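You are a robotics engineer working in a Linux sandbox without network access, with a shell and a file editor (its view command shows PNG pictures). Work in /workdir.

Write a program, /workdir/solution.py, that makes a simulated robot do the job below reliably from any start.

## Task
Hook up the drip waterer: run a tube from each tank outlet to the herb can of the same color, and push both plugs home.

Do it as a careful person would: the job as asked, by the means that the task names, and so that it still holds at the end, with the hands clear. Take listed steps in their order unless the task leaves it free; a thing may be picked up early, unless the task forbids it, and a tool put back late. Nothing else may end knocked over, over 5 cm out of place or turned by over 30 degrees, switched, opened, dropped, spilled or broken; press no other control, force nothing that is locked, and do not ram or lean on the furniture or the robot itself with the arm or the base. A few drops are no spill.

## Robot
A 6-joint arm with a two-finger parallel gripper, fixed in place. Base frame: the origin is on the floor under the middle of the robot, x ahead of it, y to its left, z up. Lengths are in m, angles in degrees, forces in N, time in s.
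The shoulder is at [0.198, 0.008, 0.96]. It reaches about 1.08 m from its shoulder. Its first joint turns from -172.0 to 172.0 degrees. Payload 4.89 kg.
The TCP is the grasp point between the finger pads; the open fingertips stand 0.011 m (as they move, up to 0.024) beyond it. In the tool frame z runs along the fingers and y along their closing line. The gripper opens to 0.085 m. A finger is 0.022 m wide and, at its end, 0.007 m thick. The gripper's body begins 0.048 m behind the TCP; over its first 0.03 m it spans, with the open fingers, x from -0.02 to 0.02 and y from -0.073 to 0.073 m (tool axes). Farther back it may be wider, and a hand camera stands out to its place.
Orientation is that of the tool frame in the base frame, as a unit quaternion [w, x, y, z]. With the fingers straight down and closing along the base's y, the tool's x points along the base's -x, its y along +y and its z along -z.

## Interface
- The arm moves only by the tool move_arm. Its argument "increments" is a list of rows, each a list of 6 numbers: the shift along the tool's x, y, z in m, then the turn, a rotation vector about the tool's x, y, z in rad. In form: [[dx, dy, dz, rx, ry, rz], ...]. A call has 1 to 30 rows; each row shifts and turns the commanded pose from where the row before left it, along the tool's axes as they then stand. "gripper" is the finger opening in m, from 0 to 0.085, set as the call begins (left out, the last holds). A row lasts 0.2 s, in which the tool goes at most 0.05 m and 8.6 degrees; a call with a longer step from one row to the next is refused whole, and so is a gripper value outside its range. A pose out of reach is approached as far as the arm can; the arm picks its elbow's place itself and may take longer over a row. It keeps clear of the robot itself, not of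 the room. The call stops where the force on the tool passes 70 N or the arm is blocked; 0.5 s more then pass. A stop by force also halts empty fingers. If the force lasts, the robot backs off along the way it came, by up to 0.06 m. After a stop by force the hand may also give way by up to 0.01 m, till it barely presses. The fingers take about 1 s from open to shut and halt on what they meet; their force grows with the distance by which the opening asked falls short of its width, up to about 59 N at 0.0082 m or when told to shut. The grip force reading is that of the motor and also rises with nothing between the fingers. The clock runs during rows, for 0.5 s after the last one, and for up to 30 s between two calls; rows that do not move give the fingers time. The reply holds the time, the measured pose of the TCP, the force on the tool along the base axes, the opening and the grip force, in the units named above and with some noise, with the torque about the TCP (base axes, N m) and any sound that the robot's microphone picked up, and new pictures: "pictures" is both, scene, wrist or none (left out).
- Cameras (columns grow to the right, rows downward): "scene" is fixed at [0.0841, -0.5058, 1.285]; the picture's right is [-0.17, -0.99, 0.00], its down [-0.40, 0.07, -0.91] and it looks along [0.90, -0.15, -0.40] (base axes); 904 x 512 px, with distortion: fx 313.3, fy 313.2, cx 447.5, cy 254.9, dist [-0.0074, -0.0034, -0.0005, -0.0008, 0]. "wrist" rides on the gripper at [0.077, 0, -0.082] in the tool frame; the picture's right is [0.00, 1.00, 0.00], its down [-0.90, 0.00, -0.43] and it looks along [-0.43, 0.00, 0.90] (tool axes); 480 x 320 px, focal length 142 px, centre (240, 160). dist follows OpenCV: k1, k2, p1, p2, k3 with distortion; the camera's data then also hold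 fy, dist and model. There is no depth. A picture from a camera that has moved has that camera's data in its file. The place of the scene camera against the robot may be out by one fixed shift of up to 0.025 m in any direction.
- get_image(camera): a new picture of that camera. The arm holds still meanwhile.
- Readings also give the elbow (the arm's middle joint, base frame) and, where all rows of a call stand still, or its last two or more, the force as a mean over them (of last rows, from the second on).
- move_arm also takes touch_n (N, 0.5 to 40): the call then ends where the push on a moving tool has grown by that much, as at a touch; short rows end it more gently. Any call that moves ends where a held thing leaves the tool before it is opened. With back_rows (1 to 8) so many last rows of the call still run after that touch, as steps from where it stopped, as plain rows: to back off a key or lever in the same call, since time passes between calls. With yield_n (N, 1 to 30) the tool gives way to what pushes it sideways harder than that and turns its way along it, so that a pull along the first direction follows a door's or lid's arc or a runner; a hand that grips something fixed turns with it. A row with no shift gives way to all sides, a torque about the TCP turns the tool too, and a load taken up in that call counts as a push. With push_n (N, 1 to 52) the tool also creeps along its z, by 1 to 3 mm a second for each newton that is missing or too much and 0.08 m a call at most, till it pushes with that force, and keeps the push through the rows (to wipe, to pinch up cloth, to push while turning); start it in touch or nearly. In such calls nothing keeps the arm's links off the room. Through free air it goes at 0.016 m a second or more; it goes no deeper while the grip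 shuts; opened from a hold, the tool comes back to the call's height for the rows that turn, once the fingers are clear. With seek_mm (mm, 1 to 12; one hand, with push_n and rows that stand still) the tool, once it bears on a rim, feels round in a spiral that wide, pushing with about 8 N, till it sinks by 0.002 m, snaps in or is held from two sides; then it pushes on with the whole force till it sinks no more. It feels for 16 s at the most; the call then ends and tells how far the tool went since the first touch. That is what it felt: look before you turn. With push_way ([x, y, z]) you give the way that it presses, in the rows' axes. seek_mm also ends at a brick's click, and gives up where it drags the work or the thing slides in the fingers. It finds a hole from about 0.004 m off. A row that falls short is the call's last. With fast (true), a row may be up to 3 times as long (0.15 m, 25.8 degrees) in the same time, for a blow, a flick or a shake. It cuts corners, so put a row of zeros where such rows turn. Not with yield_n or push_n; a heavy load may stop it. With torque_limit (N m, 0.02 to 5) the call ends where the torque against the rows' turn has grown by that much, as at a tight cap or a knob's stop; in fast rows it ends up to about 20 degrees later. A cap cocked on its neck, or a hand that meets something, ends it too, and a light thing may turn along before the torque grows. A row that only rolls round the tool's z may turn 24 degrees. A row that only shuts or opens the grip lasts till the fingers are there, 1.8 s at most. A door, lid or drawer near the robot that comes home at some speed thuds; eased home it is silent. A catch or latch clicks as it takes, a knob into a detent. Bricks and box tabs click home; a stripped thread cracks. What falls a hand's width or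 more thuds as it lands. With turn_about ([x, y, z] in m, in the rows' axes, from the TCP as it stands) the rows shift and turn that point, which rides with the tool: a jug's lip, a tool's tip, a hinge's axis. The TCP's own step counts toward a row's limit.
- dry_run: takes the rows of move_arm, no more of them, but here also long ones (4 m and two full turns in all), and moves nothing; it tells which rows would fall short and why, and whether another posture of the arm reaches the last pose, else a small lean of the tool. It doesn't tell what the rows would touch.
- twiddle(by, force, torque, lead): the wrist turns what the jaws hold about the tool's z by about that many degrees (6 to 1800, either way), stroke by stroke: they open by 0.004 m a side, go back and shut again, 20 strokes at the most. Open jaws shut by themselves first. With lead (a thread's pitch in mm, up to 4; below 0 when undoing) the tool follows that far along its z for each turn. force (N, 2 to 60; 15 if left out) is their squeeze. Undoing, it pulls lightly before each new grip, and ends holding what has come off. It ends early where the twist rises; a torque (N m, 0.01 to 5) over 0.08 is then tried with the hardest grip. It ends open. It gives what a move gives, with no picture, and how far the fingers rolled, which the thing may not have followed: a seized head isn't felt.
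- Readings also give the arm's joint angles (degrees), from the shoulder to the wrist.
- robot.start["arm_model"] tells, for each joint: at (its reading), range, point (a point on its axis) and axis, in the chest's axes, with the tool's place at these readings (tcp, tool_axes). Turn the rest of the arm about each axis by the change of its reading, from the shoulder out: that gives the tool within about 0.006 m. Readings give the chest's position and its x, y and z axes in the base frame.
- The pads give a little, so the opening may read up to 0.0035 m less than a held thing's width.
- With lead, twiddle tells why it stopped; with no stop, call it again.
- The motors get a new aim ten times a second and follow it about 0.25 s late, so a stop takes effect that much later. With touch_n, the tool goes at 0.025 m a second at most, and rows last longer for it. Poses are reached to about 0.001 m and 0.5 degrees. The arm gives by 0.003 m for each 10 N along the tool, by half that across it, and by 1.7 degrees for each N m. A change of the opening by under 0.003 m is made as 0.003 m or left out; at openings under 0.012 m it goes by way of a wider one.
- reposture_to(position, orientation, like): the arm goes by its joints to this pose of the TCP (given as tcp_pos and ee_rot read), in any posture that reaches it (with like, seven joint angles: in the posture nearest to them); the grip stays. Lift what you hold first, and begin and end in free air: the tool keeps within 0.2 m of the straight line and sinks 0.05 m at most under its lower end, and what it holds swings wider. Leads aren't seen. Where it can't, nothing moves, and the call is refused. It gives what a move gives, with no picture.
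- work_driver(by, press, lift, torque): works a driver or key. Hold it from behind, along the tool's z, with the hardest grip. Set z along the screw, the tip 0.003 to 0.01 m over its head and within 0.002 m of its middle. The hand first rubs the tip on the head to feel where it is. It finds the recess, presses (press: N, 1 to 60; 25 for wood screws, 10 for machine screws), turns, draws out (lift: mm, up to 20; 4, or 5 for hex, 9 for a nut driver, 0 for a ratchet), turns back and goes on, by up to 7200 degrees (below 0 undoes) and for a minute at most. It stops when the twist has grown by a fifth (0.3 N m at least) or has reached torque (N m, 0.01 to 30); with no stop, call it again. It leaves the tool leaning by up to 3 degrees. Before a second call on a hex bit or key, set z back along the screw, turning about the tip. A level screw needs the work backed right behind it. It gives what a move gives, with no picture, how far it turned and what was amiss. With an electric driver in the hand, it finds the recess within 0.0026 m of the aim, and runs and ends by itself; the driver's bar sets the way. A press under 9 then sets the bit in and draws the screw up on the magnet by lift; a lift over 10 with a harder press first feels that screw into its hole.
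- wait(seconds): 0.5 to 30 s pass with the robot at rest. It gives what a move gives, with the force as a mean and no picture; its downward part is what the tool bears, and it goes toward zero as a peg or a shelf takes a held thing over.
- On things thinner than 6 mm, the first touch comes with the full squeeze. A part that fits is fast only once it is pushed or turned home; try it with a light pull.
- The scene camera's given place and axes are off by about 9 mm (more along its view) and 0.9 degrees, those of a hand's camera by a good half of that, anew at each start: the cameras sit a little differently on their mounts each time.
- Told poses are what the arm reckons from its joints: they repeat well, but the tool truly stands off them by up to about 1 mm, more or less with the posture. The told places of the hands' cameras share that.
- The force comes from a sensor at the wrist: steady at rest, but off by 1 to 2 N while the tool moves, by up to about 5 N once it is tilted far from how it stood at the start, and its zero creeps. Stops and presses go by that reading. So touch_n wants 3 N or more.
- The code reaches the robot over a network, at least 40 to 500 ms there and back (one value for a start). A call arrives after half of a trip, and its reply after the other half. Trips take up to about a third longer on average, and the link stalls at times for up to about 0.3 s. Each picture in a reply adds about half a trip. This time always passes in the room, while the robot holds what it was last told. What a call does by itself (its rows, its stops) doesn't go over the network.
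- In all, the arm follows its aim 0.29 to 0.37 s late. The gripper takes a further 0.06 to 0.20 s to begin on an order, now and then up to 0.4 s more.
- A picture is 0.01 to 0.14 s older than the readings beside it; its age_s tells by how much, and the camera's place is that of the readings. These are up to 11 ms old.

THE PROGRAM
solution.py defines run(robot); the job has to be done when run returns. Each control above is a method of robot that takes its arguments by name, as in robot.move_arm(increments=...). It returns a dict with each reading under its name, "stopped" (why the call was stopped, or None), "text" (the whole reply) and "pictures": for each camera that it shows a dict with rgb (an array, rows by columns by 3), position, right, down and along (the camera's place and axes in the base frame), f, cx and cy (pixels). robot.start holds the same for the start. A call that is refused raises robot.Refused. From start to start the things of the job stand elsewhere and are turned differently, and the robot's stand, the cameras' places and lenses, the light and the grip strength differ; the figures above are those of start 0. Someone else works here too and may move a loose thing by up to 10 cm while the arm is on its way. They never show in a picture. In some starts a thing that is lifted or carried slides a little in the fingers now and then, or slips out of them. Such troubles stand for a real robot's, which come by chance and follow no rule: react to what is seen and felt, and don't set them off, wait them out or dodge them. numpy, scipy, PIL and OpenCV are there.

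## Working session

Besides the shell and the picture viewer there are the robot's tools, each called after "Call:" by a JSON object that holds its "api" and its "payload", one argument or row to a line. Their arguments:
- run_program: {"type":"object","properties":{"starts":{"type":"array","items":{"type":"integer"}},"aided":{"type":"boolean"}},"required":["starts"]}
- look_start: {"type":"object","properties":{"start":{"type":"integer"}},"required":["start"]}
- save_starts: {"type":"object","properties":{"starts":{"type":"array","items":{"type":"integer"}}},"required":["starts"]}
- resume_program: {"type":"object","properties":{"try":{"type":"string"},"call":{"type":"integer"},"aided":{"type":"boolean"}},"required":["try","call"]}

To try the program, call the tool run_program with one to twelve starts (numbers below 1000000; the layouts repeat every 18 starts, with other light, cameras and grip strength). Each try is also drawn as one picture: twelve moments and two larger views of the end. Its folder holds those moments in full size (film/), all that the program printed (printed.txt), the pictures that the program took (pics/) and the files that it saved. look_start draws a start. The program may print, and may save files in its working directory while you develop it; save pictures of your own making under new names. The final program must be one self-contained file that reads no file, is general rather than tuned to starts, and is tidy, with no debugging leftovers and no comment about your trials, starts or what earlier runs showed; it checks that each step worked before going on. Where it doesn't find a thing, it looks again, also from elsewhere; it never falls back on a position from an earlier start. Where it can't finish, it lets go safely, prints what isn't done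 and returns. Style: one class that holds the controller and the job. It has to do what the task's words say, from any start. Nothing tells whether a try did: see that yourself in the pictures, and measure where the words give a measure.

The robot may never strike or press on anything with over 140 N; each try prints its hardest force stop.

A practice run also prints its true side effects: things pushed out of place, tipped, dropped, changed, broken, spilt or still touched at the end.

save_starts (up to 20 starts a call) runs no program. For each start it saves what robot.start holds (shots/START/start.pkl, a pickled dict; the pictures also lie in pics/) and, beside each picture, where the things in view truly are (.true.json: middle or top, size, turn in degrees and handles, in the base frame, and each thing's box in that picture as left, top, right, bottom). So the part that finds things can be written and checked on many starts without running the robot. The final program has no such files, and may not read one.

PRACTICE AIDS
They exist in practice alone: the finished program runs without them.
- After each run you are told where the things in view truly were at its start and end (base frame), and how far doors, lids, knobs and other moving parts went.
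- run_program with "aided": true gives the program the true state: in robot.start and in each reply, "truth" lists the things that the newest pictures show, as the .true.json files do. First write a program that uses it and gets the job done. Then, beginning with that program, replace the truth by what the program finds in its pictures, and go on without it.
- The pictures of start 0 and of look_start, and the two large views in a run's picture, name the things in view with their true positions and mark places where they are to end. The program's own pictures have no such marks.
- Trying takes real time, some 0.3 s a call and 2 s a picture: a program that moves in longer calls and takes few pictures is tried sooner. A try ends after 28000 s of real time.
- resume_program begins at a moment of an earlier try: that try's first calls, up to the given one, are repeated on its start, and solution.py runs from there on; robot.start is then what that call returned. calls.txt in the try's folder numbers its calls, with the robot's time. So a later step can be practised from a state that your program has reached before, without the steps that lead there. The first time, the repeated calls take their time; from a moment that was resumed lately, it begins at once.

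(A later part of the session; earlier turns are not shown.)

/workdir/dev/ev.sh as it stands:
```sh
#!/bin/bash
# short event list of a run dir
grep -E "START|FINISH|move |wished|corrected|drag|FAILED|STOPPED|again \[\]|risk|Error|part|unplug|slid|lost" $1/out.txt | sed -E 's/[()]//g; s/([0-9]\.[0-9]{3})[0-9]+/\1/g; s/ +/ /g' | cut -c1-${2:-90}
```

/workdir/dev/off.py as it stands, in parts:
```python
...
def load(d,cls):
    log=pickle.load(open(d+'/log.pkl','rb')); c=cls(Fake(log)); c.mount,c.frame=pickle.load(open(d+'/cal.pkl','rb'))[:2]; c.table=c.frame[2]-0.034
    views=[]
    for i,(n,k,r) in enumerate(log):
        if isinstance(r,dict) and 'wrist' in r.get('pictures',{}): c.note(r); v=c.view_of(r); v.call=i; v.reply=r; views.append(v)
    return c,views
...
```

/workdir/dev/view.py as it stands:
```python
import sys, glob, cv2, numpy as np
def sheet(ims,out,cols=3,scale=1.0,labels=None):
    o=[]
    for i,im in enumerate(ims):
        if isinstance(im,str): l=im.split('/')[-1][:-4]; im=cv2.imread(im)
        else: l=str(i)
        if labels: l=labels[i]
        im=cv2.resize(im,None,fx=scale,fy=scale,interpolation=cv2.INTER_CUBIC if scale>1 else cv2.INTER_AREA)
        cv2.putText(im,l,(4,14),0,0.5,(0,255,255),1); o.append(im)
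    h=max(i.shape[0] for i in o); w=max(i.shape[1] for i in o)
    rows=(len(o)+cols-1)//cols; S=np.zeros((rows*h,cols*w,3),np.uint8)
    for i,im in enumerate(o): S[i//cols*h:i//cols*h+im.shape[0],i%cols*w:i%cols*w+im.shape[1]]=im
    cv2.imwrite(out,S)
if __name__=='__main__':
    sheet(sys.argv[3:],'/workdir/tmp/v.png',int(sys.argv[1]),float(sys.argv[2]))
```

View /workdir/tmp/v.png

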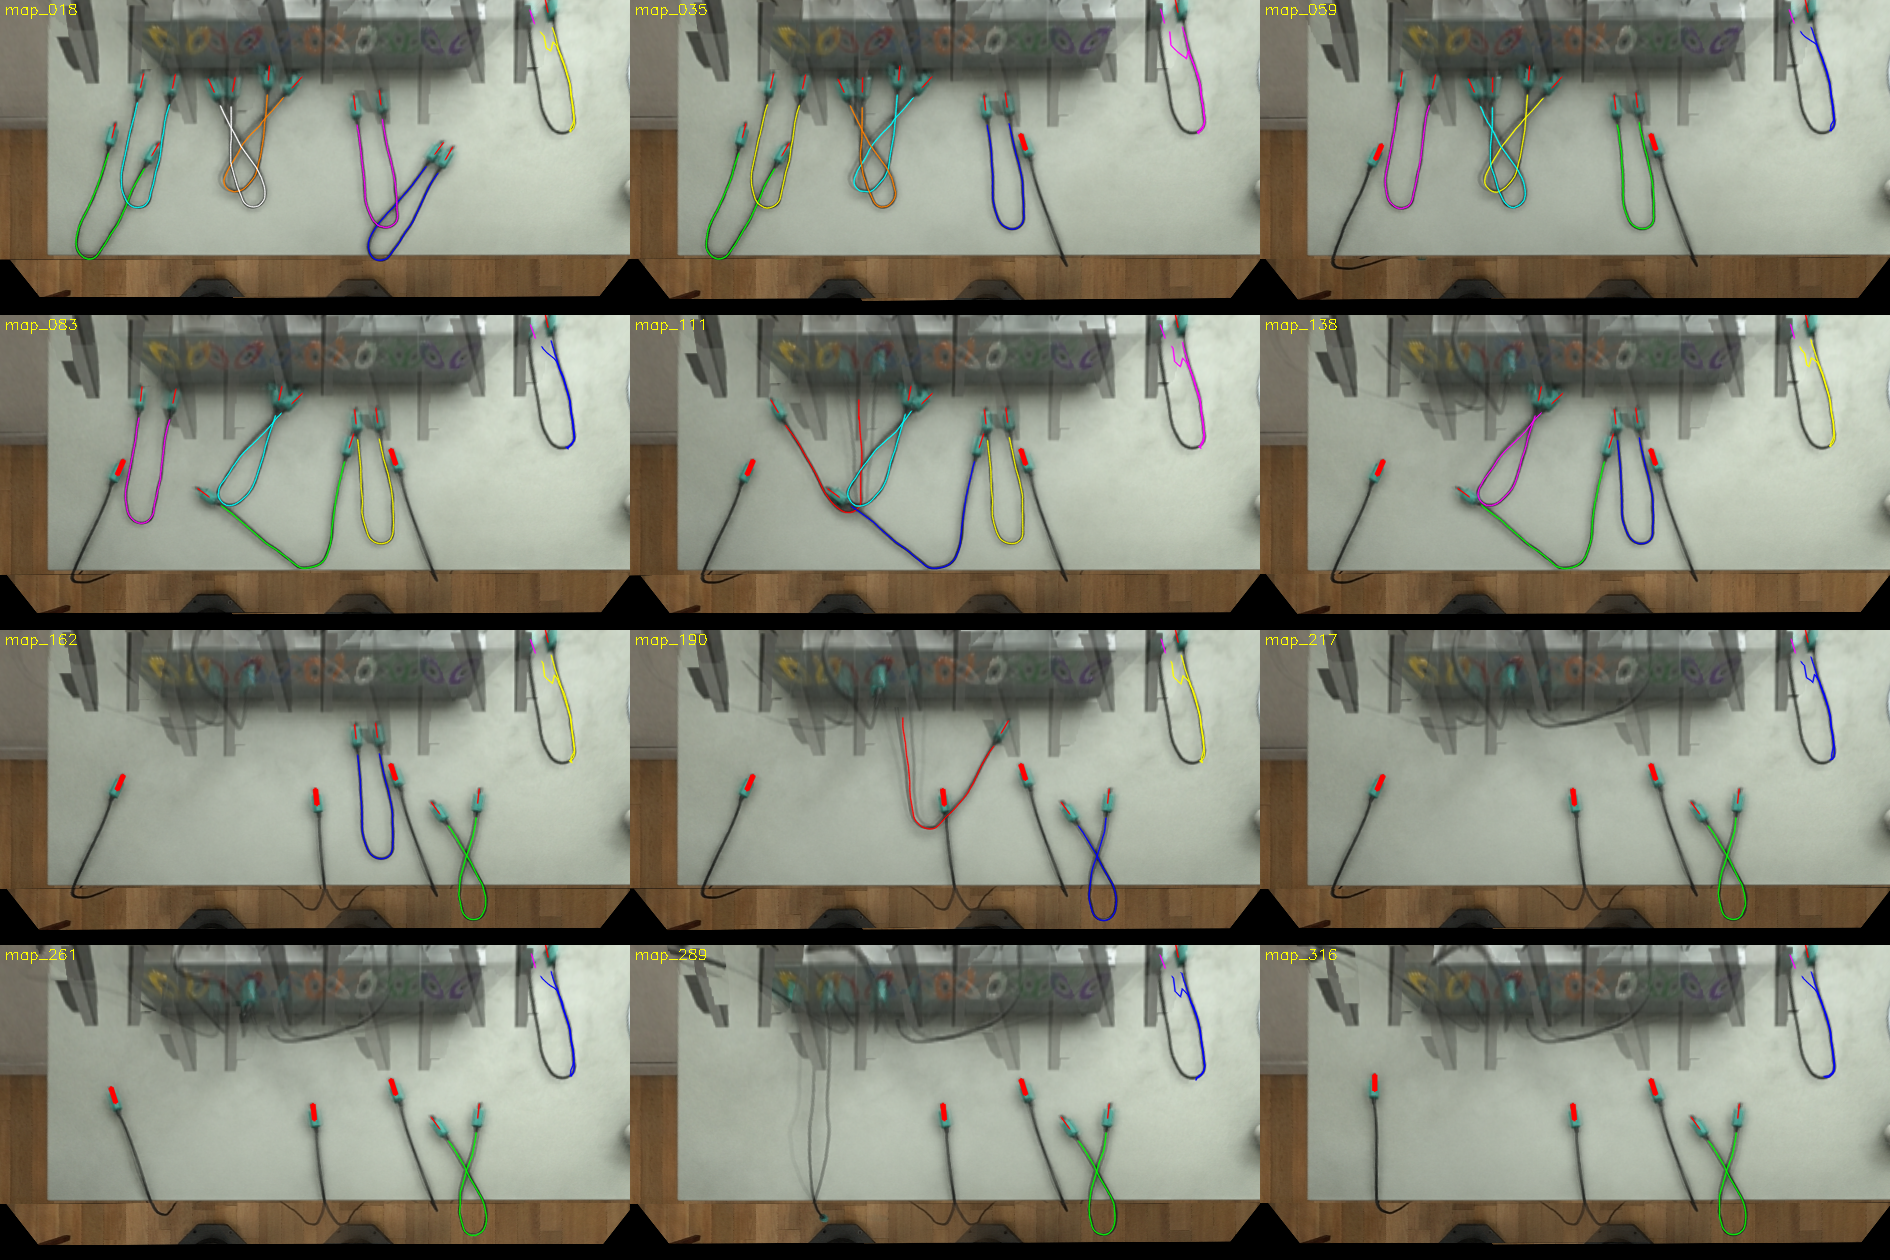

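```bash
cd /workdir
for s in 1 7; do echo == $s; dev/ev.sh runs/015_start$s 80 | awk '{printf "%s | ", $0} END {print ""}'; done; python3 dev/view.py 3 1.0 $(ls runs/015_start7/map_*.png | awk 'NR%2==1' | head -15)
```

```text
== 1
[18] move [-0.094 -0.244] [-0.085 -0.275] to namespacetips=[-0.07, -0.19], turn= | [34] move [-0.126 -0.079] [-0.118 -0.26 ] to namespacetips=[-0.07, -0.18], turn= | [50] move [-0.142 -0.057] [-0.124 -0.266] to namespacetips=[-0.07, -0.18], turn= | [66] move [-0.128 0.124] [-0.134 0.179] to namespacetips=[-0.1 , 0.38], turn=0.0 | [72] FAILED to take the tube | [78] move [-0.086 -0.016] [-0.086 0.004] to namespacetips=[-0.1 , 0.37], turn=0. | [102] START 1 3.884 | [122] FINISH 1 [-0.235 0.142] 0.000 | [125] STOPPED [-0.235 0.142 0.01 1.99 0.314 0. ] [-0.9 -0.7 2.1] stopped in row  | [156] move [-0.127 0.124] [-0.132 0.165] to namespacetips=[-0.1 , 0.38], turn=0. | [162] FAILED to take the tube | [168] move [-0.132 0.165] [-0.128 0.124] to namespacetips=[-0.1 , 0.38], turn=0. | [174] FAILED to take the tube | [180] move [-0.128 0.124] [-0.132 0.165] to namespacetips=[-0.1 , 0.38], turn=0. | [186] FAILED to take the tube | [192] move [-0.128 0.124] [-0.132 0.165] to namespacetips=[-0.1 , 0.38], turn=0. | [230] START 0 2.694 | [258] FINISH 0 [-0.102 -0.265] 0.000 | [286] move [-0.041 -0.078] [-0.06 -0.104] to namespacetips=[-0.04, 0.17], turn=0 | [310] START 2 1.671 | [338] FINISH 2 [-0.107 0.078] 0.000 | [366] START 3 1.644 | [393] FINISH 3 [-0.163 0.176] 0.000 | [421] START 4 2.720 | [450] FINISH 4 [-0.166 0.221] 0.000 | [477] wished [-0.191 0.312] 1.933 7.147 best [-0.191 0.312] 9.081 | [477] move [-0.189 0.331] [-0.191 0.312] to namespacetips=[-0.07, 0.36], turn=0. | [483] FAILED to take the tube | [496] wished [-0.189 0.31 ] 0.727 7.269 best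 [-0.189 0.31 ] 7.997 | [496] move [-0.188 0.328] [-0.189 0.31 ] to namespacetips=[-0.07, 0.36], turn=0. | [502] FAILED to take the tube | [515] wished [-0.191 0.311] 1.932 7.183 best [-0.191 0.311] 9.115 | [515] move [-0.191 0.311] [-0.189 0.33 ] to namespacetips=[-0.07, 0.36], turn=0. | [521] FAILED to take the tube | [534] move [ 0.013 -0.261] [ 0.045 -0.308] to namespacetips=[-0.07, -0.26], turn | [535] FAILED to take the tube | [548] wished [-0.19 0.311] 1.932 7.252 best [-0.19 0.311] 9.184 | [548] move [-0.19 0.311] [-0.189 0.331] to namespacetips=[-0.07, 0.36], turn=0.0 | [555] FAILED to take the tube | [568] wished [-0.19 0.311] 1.932 7.280 best [-0.19 0.311] 9.212 | [568] move [-0.19 0.311] [-0.189 0.331] to namespacetips=[-0.07, 0.36], turn=0.0 | [574] FAILED to take the tube | [574] Traceback most recent call last: | File "solution.py", line 1307, in run | | 
== 7
[18] move [-0.113 -0.022] [-0.1 0.007] to namespacetips=[-0.1 , 0.34], turn=0.0, | [35] move [-0.093 -0.089] [-0.108 -0.12 ] to namespacetips=[-0.07, 0.1 ], turn=0 | [52] move [-0.03 0.208] [-0.036 0.17 ] to namespacetips=[-0.04, 0.18], turn=0.17 | [69] move [-0.114 0.111] [-0.1 0.087] to namespacetips=[-0.1 , 0.09], turn=0.174 | [85] START 2 0.506 | [106] FINISH 2 [-0.145 0.105] 0.000 | [131] FAILED to plug in 11 | [144] FINISH 2 [-0.145 0.109] 0.000 | [168] FAILED to plug in 11 | [181] FINISH 2 [-0.142 0.096] 0.000 | [188] corrected [-0.001 0. -0.003] 26.0 | [202] START 1 1.354 | [222] FINISH 1 [-0.03 -0.186] 0.000 | [243] START 0 0.259 | [269] FINISH 0 [-0.076 -0.294] 0.000 | [289] wished [-0.028 0.08 ] 0.322 8.324 best [-0.151 0.272] 8.587 | [289] move [-0.048 0.089] [-0.028 0.08 ] to namespacetips=[-0.07, -0.26], turn=0 | [306] wished [-0.193 0.141] 1.764 6.447 best [-0.151 0.272] 7.386 | [306]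 move [-0.184 0.159] [-0.193 0.141] to namespacetips=[-0.07, 0.13], turn=0. | [312] FAILED to take the tube | [318] wished [-0.193 0.141] 1.765 6.431 best [-0.15 0.272] 7.388 | [318] move [-0.184 0.158] [-0.193 0.141] to namespacetips=[-0.07, 0.13], turn=0. | [324] FAILED to take the tube | [330] wished [-0.193 0.141] 1.765 6.371 best [-0.151 0.272] 7.386 | [330] move [-0.185 0.159] [-0.193 0.141] to namespacetips=[-0.07, 0.13], turn=0. | [336] FAILED to take the tube | [342] wished [-0.192 0.141] 1.763 6.38 best [-0.151 0.272] 7.387 | [342] move [-0.185 0.158] [-0.192 0.141] to namespacetips=[-0.07, 0.13], turn=0. | [348] FAILED to take the tube | [354] wished [-0.192 0.14 ] 1.761 6.815 best [-0.151 0.272] 7.387 | [354] move [-0.184 0.158] [-0.192 0.14 ] to namespacetips=[-0.07, 0.13], turn=0. | [360] FAILED to take the tube | [366] wished [-0.192 0.14 ] 1.761 6.853 best [-0.151 0.272] 7.386 | [366] no move 2.070 | [366] START 3 7.386 | [390] FAILED to plug in 3 | [395] STOPPED [-0.179 0.302 0.02 0. 0.314 0. ] [ 1.4 -0.5 -1.3] stopped in row 5 | [403] wished [-0.104 0.09 ] 1.559 5.138 best [-0.104 0.09 ] 6.698 | [403] no move 0.643 | [403] drag [-0.104 0.09 ] [-0.154 0.04 ] | [418] wished [-0.158 0.023] 3.504 7.262 best [-0.176 0.285] 10.300 | [418] no move 0.664 | [418] START 3 10.300 | [446] FINISH 3 [-0.213 0.216] 0.000 | [454] corrected [-0.001 0. -0.004] 26.0 | [459] corrected [-0.001 0. -0.004] 26.0 | [465] corrected [-0.001 0. -0.004] 26.0 | [470] FAILED to plug in 8 | [483] FINISH 3 [-0.174 0.229] 0.000 | [490] corrected [-0.001 0. -0.003] 26.0 | [495] corrected [-0.001 0. -0.003] 26.0 | [501] corrected [-0.001 0. -0.003] 26.0 | [517] wished [-0.191 0.139] 2.700 7.084 best [-0.191 0.139] 9.785 | [517] move [-0.191 0.139] [-0.184 0.157] to namespacetips=[-0.07, 0.13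], turn=0. | [523] FAILED to take the tube | [529] wished [-0.191 0.138] 2.697 6.850 best [-0.191 0.138] 9.548 | [529] move [-0.184 0.157] [-0.191 0.138] to namespacetips=[-0.07, 0.13], turn=0. | [546] START 4 3.576 | [569] FAILED to plug in 4 | [576] Traceback most recent call last: | File "solution.py", line 1307, in run | | 
```

View /workdir/tmp/v.png

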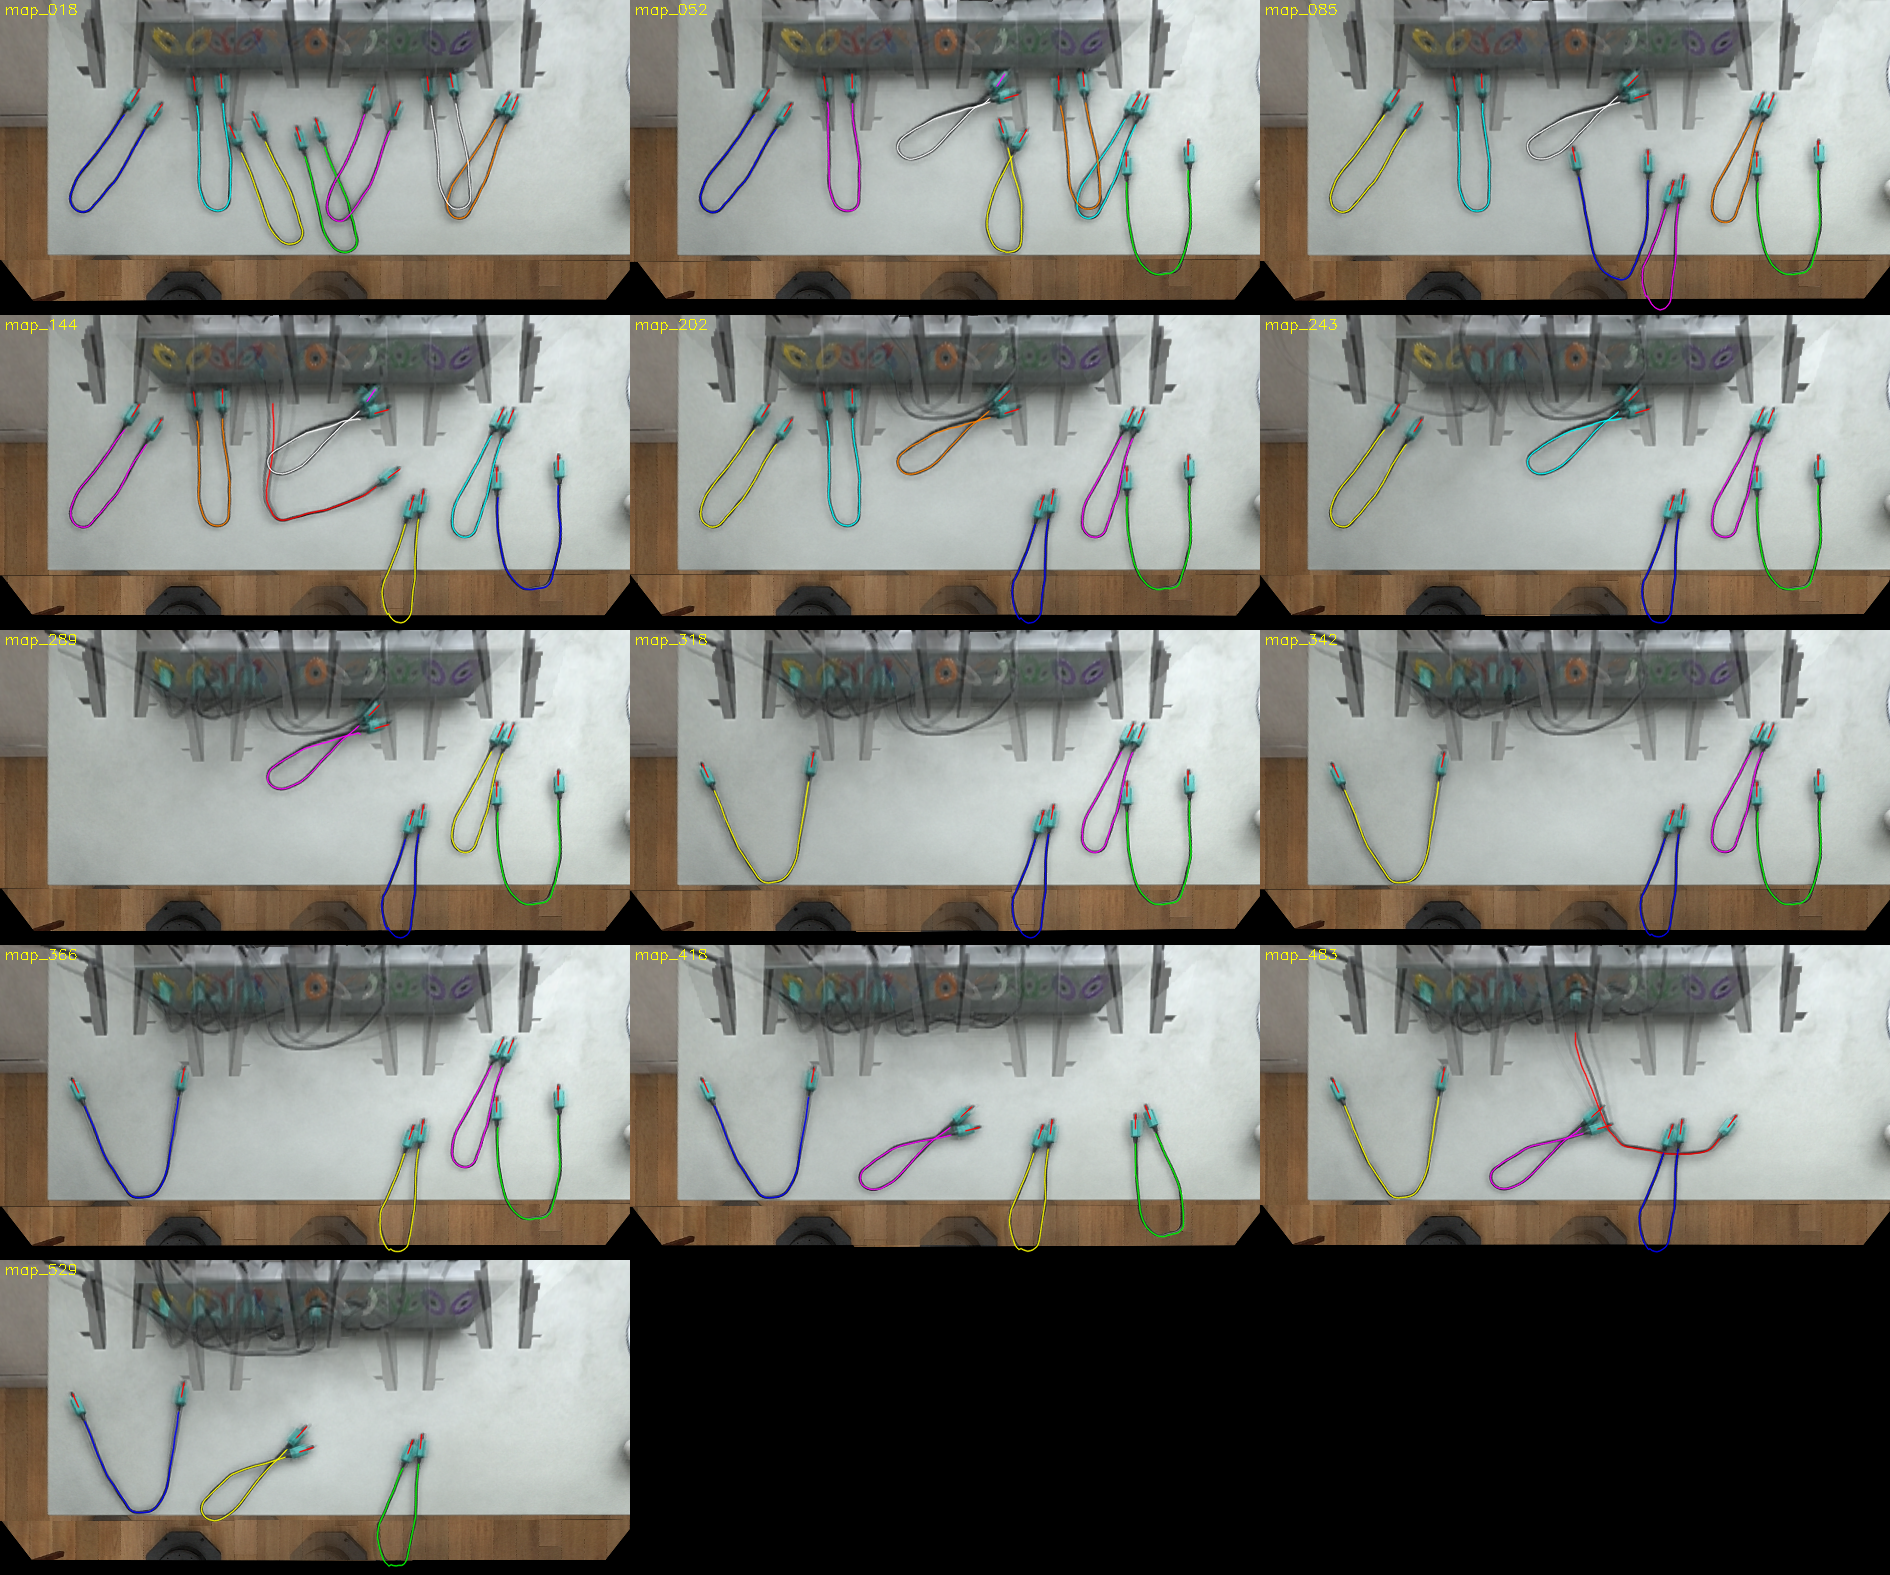

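```bash
cd /workdir && sed -n '/^\[106\] pick/,/^\[202\]/p' runs/015_start7/out.txt | cut -c1-130 | grep -v look | head -40; echo; sed -n '/^\[306\] hold/,/^\[312\]/p' runs/015_start7/out.txt | cut -c1-130; grep STOPPED runs/015_*/out.txt | cut -c1-220; python3 - <<'EOF'
import pickle
L=pickle.load(open('/workdir/runs/015_start1/log.pkl','rb'))
print(L[125][2]['stopped']); print(L[125][2]['joint angles'], L[124][2]['joint angles'])
L=pickle.load(open('/workdir/runs/015_start7/log.pkl','rb'))
print(L[395][2]['stopped']); print(L[395][2]['joint angles'], L[394][2]['joint angles'])
EOF
```

```text
[106] pick [-0.145  0.105] 0.0075 [65.665 18.     0.   ] 0.03 0.0
[110]  gap 0.0148 [ 0.81 -0.28 -0.18]
[113]  before 11 0.0148 0.8782 -4.0 0.8
[115]   push 16.8596 -6.7957 [-16.86    0.542   0.71 ] None 0.0148 False
[118]  before 11 0.0148 0.8767 0.0 0.8
[120]   push 6.3803 -7.3953 [-6.38  -0.385  0.49 ] None 0.0148 stopped in row 10: it sank and bears again, or is held from two sid
[121]   push 9.9209 -7.1953 [-9.921 -1.273  1.25 ] None 0.0148 None
[122]   push 19.5425 -5.8953 [-19.543  -3.506   2.1  ] None 0.0148 None
[125]  before 11 0.0148 0.8779 -4.0 0.4
[127]   push 4.1801 -7.5968 [-4.18  -0.077  0.31 ] None 0.0148 stopped in row 10: it sank and bears again, or is held from two sid
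[128]   push 6.9405 -7.3968 [-6.94  -0.635  1.03 ] None 0.0148 None
[129]   push 17.7625 -6.5965 [-17.763  -3.517   1.4  ] None 0.0148 None
[131] FAILED to plug in 11
[144] FINISH 2 [-0.145  0.109] 0.0001
[144] pick [-0.145  0.109] 0.0075 [53.966 18.     0.   ] 0.03 0.0
[148]  gap 0.0148 [ 0.66 -0.57 -0.13]
[151]  before 11 0.0148 0.9108 -6.0 2.4
[153]   push 14.4091 -6.4958 [-14.409   1.2     2.07 ] None 0.0148 False
[156]  before 11 0.0148 0.9262 -6.0 2.0
[158]   push 7.5101 -6.5958 [-7.51  -0.115  0.82 ] None 0.0148 stopped in row 10: it sank and bears again, or is held from two sid
[159]   push 11.1005 -6.3958 [-11.101  -0.762   1.01 ] None 0.0148 None
[160]   push 21.5413 -5.7958 [-21.541  -1.865   1.85 ] None 0.0148 None
[163]  before 11 0.0148 0.903 -6.0 1.6
[165]   push 7.5496 -6.0952 [-7.55   0.555  0.26 ] None 0.0148 None
[166]   push 18.3993 -5.8951 [-18.399   0.943  -3.22 ] None 0.0148 None
[168] FAILED to plug in 11
[181] FINISH 2 [-0.142  0.096] 0.0001
[181] pick [-0.142  0.096] 0.0075 [42.4 18.   0. ] 0.03 0.0
[185]  gap 0.0148 [ 0.81 -0.8  -0.31]
[188]  before 11 0.0148 0.9132 -8.0 1.2
[188]  corrected [-0.001  0.    -0.003] 26.0
[190]   push 11.2688 -5.129 [-11.269   1.628   1.09 ] None 0.0148 False
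[191]   push 20.5006 -4.0288 [-20.501  -0.855   1.52 ] None 0.0148 False
[192]   push 25.201 -1.1288 [-25.201  -1.352   1.23 ] None 0.0148 False
[193]   push 27.9109 1.2712 [-27.911  -1.27    1.48 ] snap 0.0148 False

[306] hold [-0.339  0.144  0.007  0.213  0.     0.   ] 0.158 1.2118
[310]  gap 0.0
[312] FAILED to take the tube
runs/015_start1/out.txt:[125] STOPPED [-0.235  0.142  0.01   1.99   0.314  0.   ] [-0.9 -0.7  2.1] stopped in row 5: the force on the tool changed by as much a
runs/015_start7/out.txt:[395] STOPPED [-0.179  0.302  0.02   0.     0.314  0.   ] [ 1.4 -0.5 -1.3] stopped in row 5: the force on the tool changed by as much a
stopped in row 5: the force on the tool changed by as much as was asked; the commanded pose now lies on the row's line, as far along as the tool got
[-98.3, 34.0, 0.0, 113.0, 156.2, 105.6, 59.7] [-98.2, 32.1, 0.0, 112.6, 153.4, 105.8, 59.2]
stopped in row 5: the force on the tool changed by as much as was asked; the commanded pose now lies on the row's line, as far along as the tool got
[-72.1, 49.2, 0.0, 78.4, 133.6, 72.5, -71.1] [-72.0, 48.6, 0.0, 78.5, 133.0, 73.2, -71.0]
```

```bash
cd /workdir
python3 - <<'EOF'
import pickle
L=pickle.load(open('/workdir/runs/015_start7/log.pkl','rb'))
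print(L[165][2]['text'][:900]); print(L[158][2]['text'][:700])
EOF
cat dev/looks.py dev/evlook.py; ls tmp/looks | head -8; ls tmp/looks | wc -l
```

```text
clock: 456.6
tcp_pos: [0.7509, -0.4201, 0.9185]
ee_rot: [0.144, 0.007, 0.989, 0.021]
force: [-7.2, -3.2, -5.5]
mean force: [-6.96, -1.52, -1.13]
moment: [0.04, 0.33, -0.12]
finger_gap: 0.0148
grasp_force: 73.0
joint angles: [-44.8, 41.5, 0.0, 70.5, 122.3, 76.8, -42.8]
elbow: [0.264, -0.194, 1.2781]
joints allow a turn about the tool's z of: [210.0, -130.0]
the tool went since the first touch: [0.0036, -0.001, 0.0007]
chest position: [0.0, 0.0, 0.96]
chest axes: [[1.0, 0.0, 0.0001], [0.0, 1.0, 0.0001], [-0.0001, -0.0001, 1.0]]
clock: 429.3
tcp_pos: [0.7504, -0.4192, 0.9181]
ee_rot: [0.149, 0.006, 0.989, 0.003]
force: [-0.5, -1.4, -2.1]
mean force: [-7.0, -0.62, -0.31]
moment: [0.04, 0.07, -0.03]
finger_gap: 0.0148
grasp_force: 73.2
joint angles: [-44.5, 40.8, 0.0, 72.2, 125.2, 77.9, -42.4]
elbow: [0.2629, -0.1899, 1.282]
joints allow a turn about the tool's z of: [210.0, -130.0]
the tool went since the first touch: [0.0034, -0.0004, 0.0003]
chest position: [0.0, 0.0001, 0.9599]
chest axes: [[1.0, 0.0001, 0.0], [-0.0001, 1.0, 0.0], [0.0, 0.0, 1.0]]
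stopped in row 10: it sank and bears again, or is held from two sides; the commanded pose is now the measured one
# collects the table looks of runs into tmp/looks/*.pkl
import sys,glob,re,pickle,os; sys.path.insert(0,'/workdir/dev')
import numpy as np
os.makedirs('/workdir/tmp/looks',exist_ok=True)
for d in sys.argv[1:]:
    log=pickle.load(open(d+'/log.pkl','rb')); cal=pickle.load(open(d+'/cal.pkl','rb'))
    L=open(d+'/out.txt').read().split('\n'); filled=set(); last=None; cur=None; seen=0
    for i,l in enumerate(L):
        m=re.match(r'\[(\d+)\]  before (\d+)',l)
        if m: cur=int(m[2])
        if 'push' in l and 'snap' in l: filled.add(cur)
        m=re.match(r'\[(\d+)\] look',l)
        if not m: continue
        n=int(m[1]); f=re.search(r'FINISH (\d)',L[i+1]); key=(len(filled),)
        seen=seen+1 if key==last else 0; last=key
        if seen>2: continue
        pickle.dump(dict(start=log[0][2],cal=cal,replies=[log[k][2] for k in range(n-3,n+1)],socket=int(f[1]) if f else None,filled=set(filled)),open(f'/workdir/tmp/looks/{os.path.basename(d)}_{n:03d}.pkl','wb'))
import sys,glob,pickle,time,os; sys.path.insert(0,'/workdir/dev')
os.environ['OMP_NUM_THREADS']='1'
from job import *
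cv2.setNumThreads(1)
class Fake:
    def __init__(s,start): s.start=start; s.Refused=Exception
def setup(f):
    k=pickle.load(open(f,'rb')); c=DripWatererJob(Fake(k['start'])); c.mount,c.frame=k['cal'][:2]; c.table=c.frame[2]-RAIL_HEIGHT
    c.filled=k['filled']; c.outlet_of={0:9,1:7,2:11,3:8,4:13,5:10,6:12}
    return c,k,[c.develop(c.view_of(r)) for r in k['replies']]
def truth(c,k):
    P=[];pairs=set()
    for r in k['replies']:
        T=r['truth']; ids=[]
        for t in T:
            if t['name']!='tube plug': ids.append(None if t['name']=='drip tube' else -1); continue
            p=c.local(np.array(t['centre'])); d=[np.linalg.norm(p-q[:3]) for q in P]
            if d and min(d)<0.005: ids.append(int(np.argmin(d)))
            else: P.append(np.r_[p,t.get('tilt',90)]); ids.append(len(P)-1)
        for a,b,e in zip(ids,ids[1:],ids[2:]):
            if a is None and b is not None and e is not None and b>=0 and e>=0: pairs.add((b,e))
    return np.array(P),pairs
def one(f):
    c,k,V=setup(f); t0=time.time(); sc=c.read_table(V,k['socket']); dt=time.time()-t0
    P,pairs=truth(c,k); plugs=sc.loose+([sc.seated] if sc.seated else [])
    cv2.imwrite(f[:-4]+'.png',sc.picture)
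    m={}; err=[]
    for i,p in enumerate(P):
        d=[np.linalg.norm(p[:2]-q.at) for q in plugs]
        if d and min(d)<0.011 and p[2]<0.06:
            m[i]=plugs[int(np.argmin(d))]
            if m[i] is not sc.seated: err.append(np.r_[m[i].at-p[:2],m[i].up,p[2:]])
    free=[i for i,p in enumerate(P) if not (abs(p[0]+.011)<0.006 and abs(p[2]-.034)<.004) and not (abs(p[0]-.089)<0.006 and abs(p[2]-.158)<.004)]
    missed=[P[i].round(3).tolist() for i in free if i not in m]
    wrong=[];none=[];good=0
    for a,b in pairs:
        if a in m and b in m:
            if m[a].partner is m[b]: good+=1
            elif m[a].partner is None and m[b].partner is None: none.append(P[a][:2].round(2).tolist())
            else: wrong.append((P[a][:2].round(2).tolist(),round(max(m[a].doubt,m[b].doubt),2)))
    extra=len(sc.loose)-(14-len(k['filled']))
    return dict(f=os.path.basename(f)[:-4],dt=dt,good=good,missed=missed,wrong=wrong,none=none,extra=extra,err=err,costs=[(p.cost,p.doubt) for p in plugs if p.partner])
if __name__=='__main__':
    import multiprocessing as mp
    F=sorted(sum((glob.glob(f'/workdir/tmp/looks/*{a}*.pkl') for a in sys.argv[1:] or ['']),[]))
    R=mp.Pool(2).map(one,F,1); pickle.dump(R,open('/workdir/tmp/evlook.pkl','wb'))
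    for r in R:
        if r['missed'] or r['wrong'] or r['none'] or r['extra']: print(r['f'],*[f'{k}={r[k]}' for k in ('missed','wrong','none','extra') if r[k]])
    print('n',len(R),'dt',np.mean([r['dt'] for r in R]),'good',sum(r['good'] for r in R),'wrong',sum(len(r['wrong']) for r in R),'none',sum(len(r['none']) for r in R))
    C=np.array(sum((r['costs'] for r in R),[])); print('cost',np.percentile(C[:,0],[5,50,90,99]).round(1),'doubt',np.percentile(C[:,1],[50,90,95,99]).round(2))
    E=np.array(sum((r['err'] for r in R),[])); lev=(np.abs(E[:,4]-90)<4)&(E[:,3]<.009)
    print('level err',(np.percentile(E[lev,:3],[0.5,5,50,95,99.5],axis=0)*1e3).round(1).T.tolist(),'other',(~lev).sum(),(np.percentile(E[~lev,:4],[0.5,5,50,95,99.5],axis=0)*1e3).round(1).T.tolist() if (~lev).any() else '')
010_start10_017.pkl
010_start10_017.png
010_start10_034.pkl
010_start10_034.png
010_start10_052.pkl
010_start10_052.png
010_start10_068.pkl
010_start10_068.png
490
```

```bash
cd /workdir && F=""; for s in $(seq 0 17); do F="$F $(ls tmp/looks/01[01]_start${s}_*.png | head -1)"; done; python3 dev/view.py 3 0.95 $F
```

```text
(no output)
```

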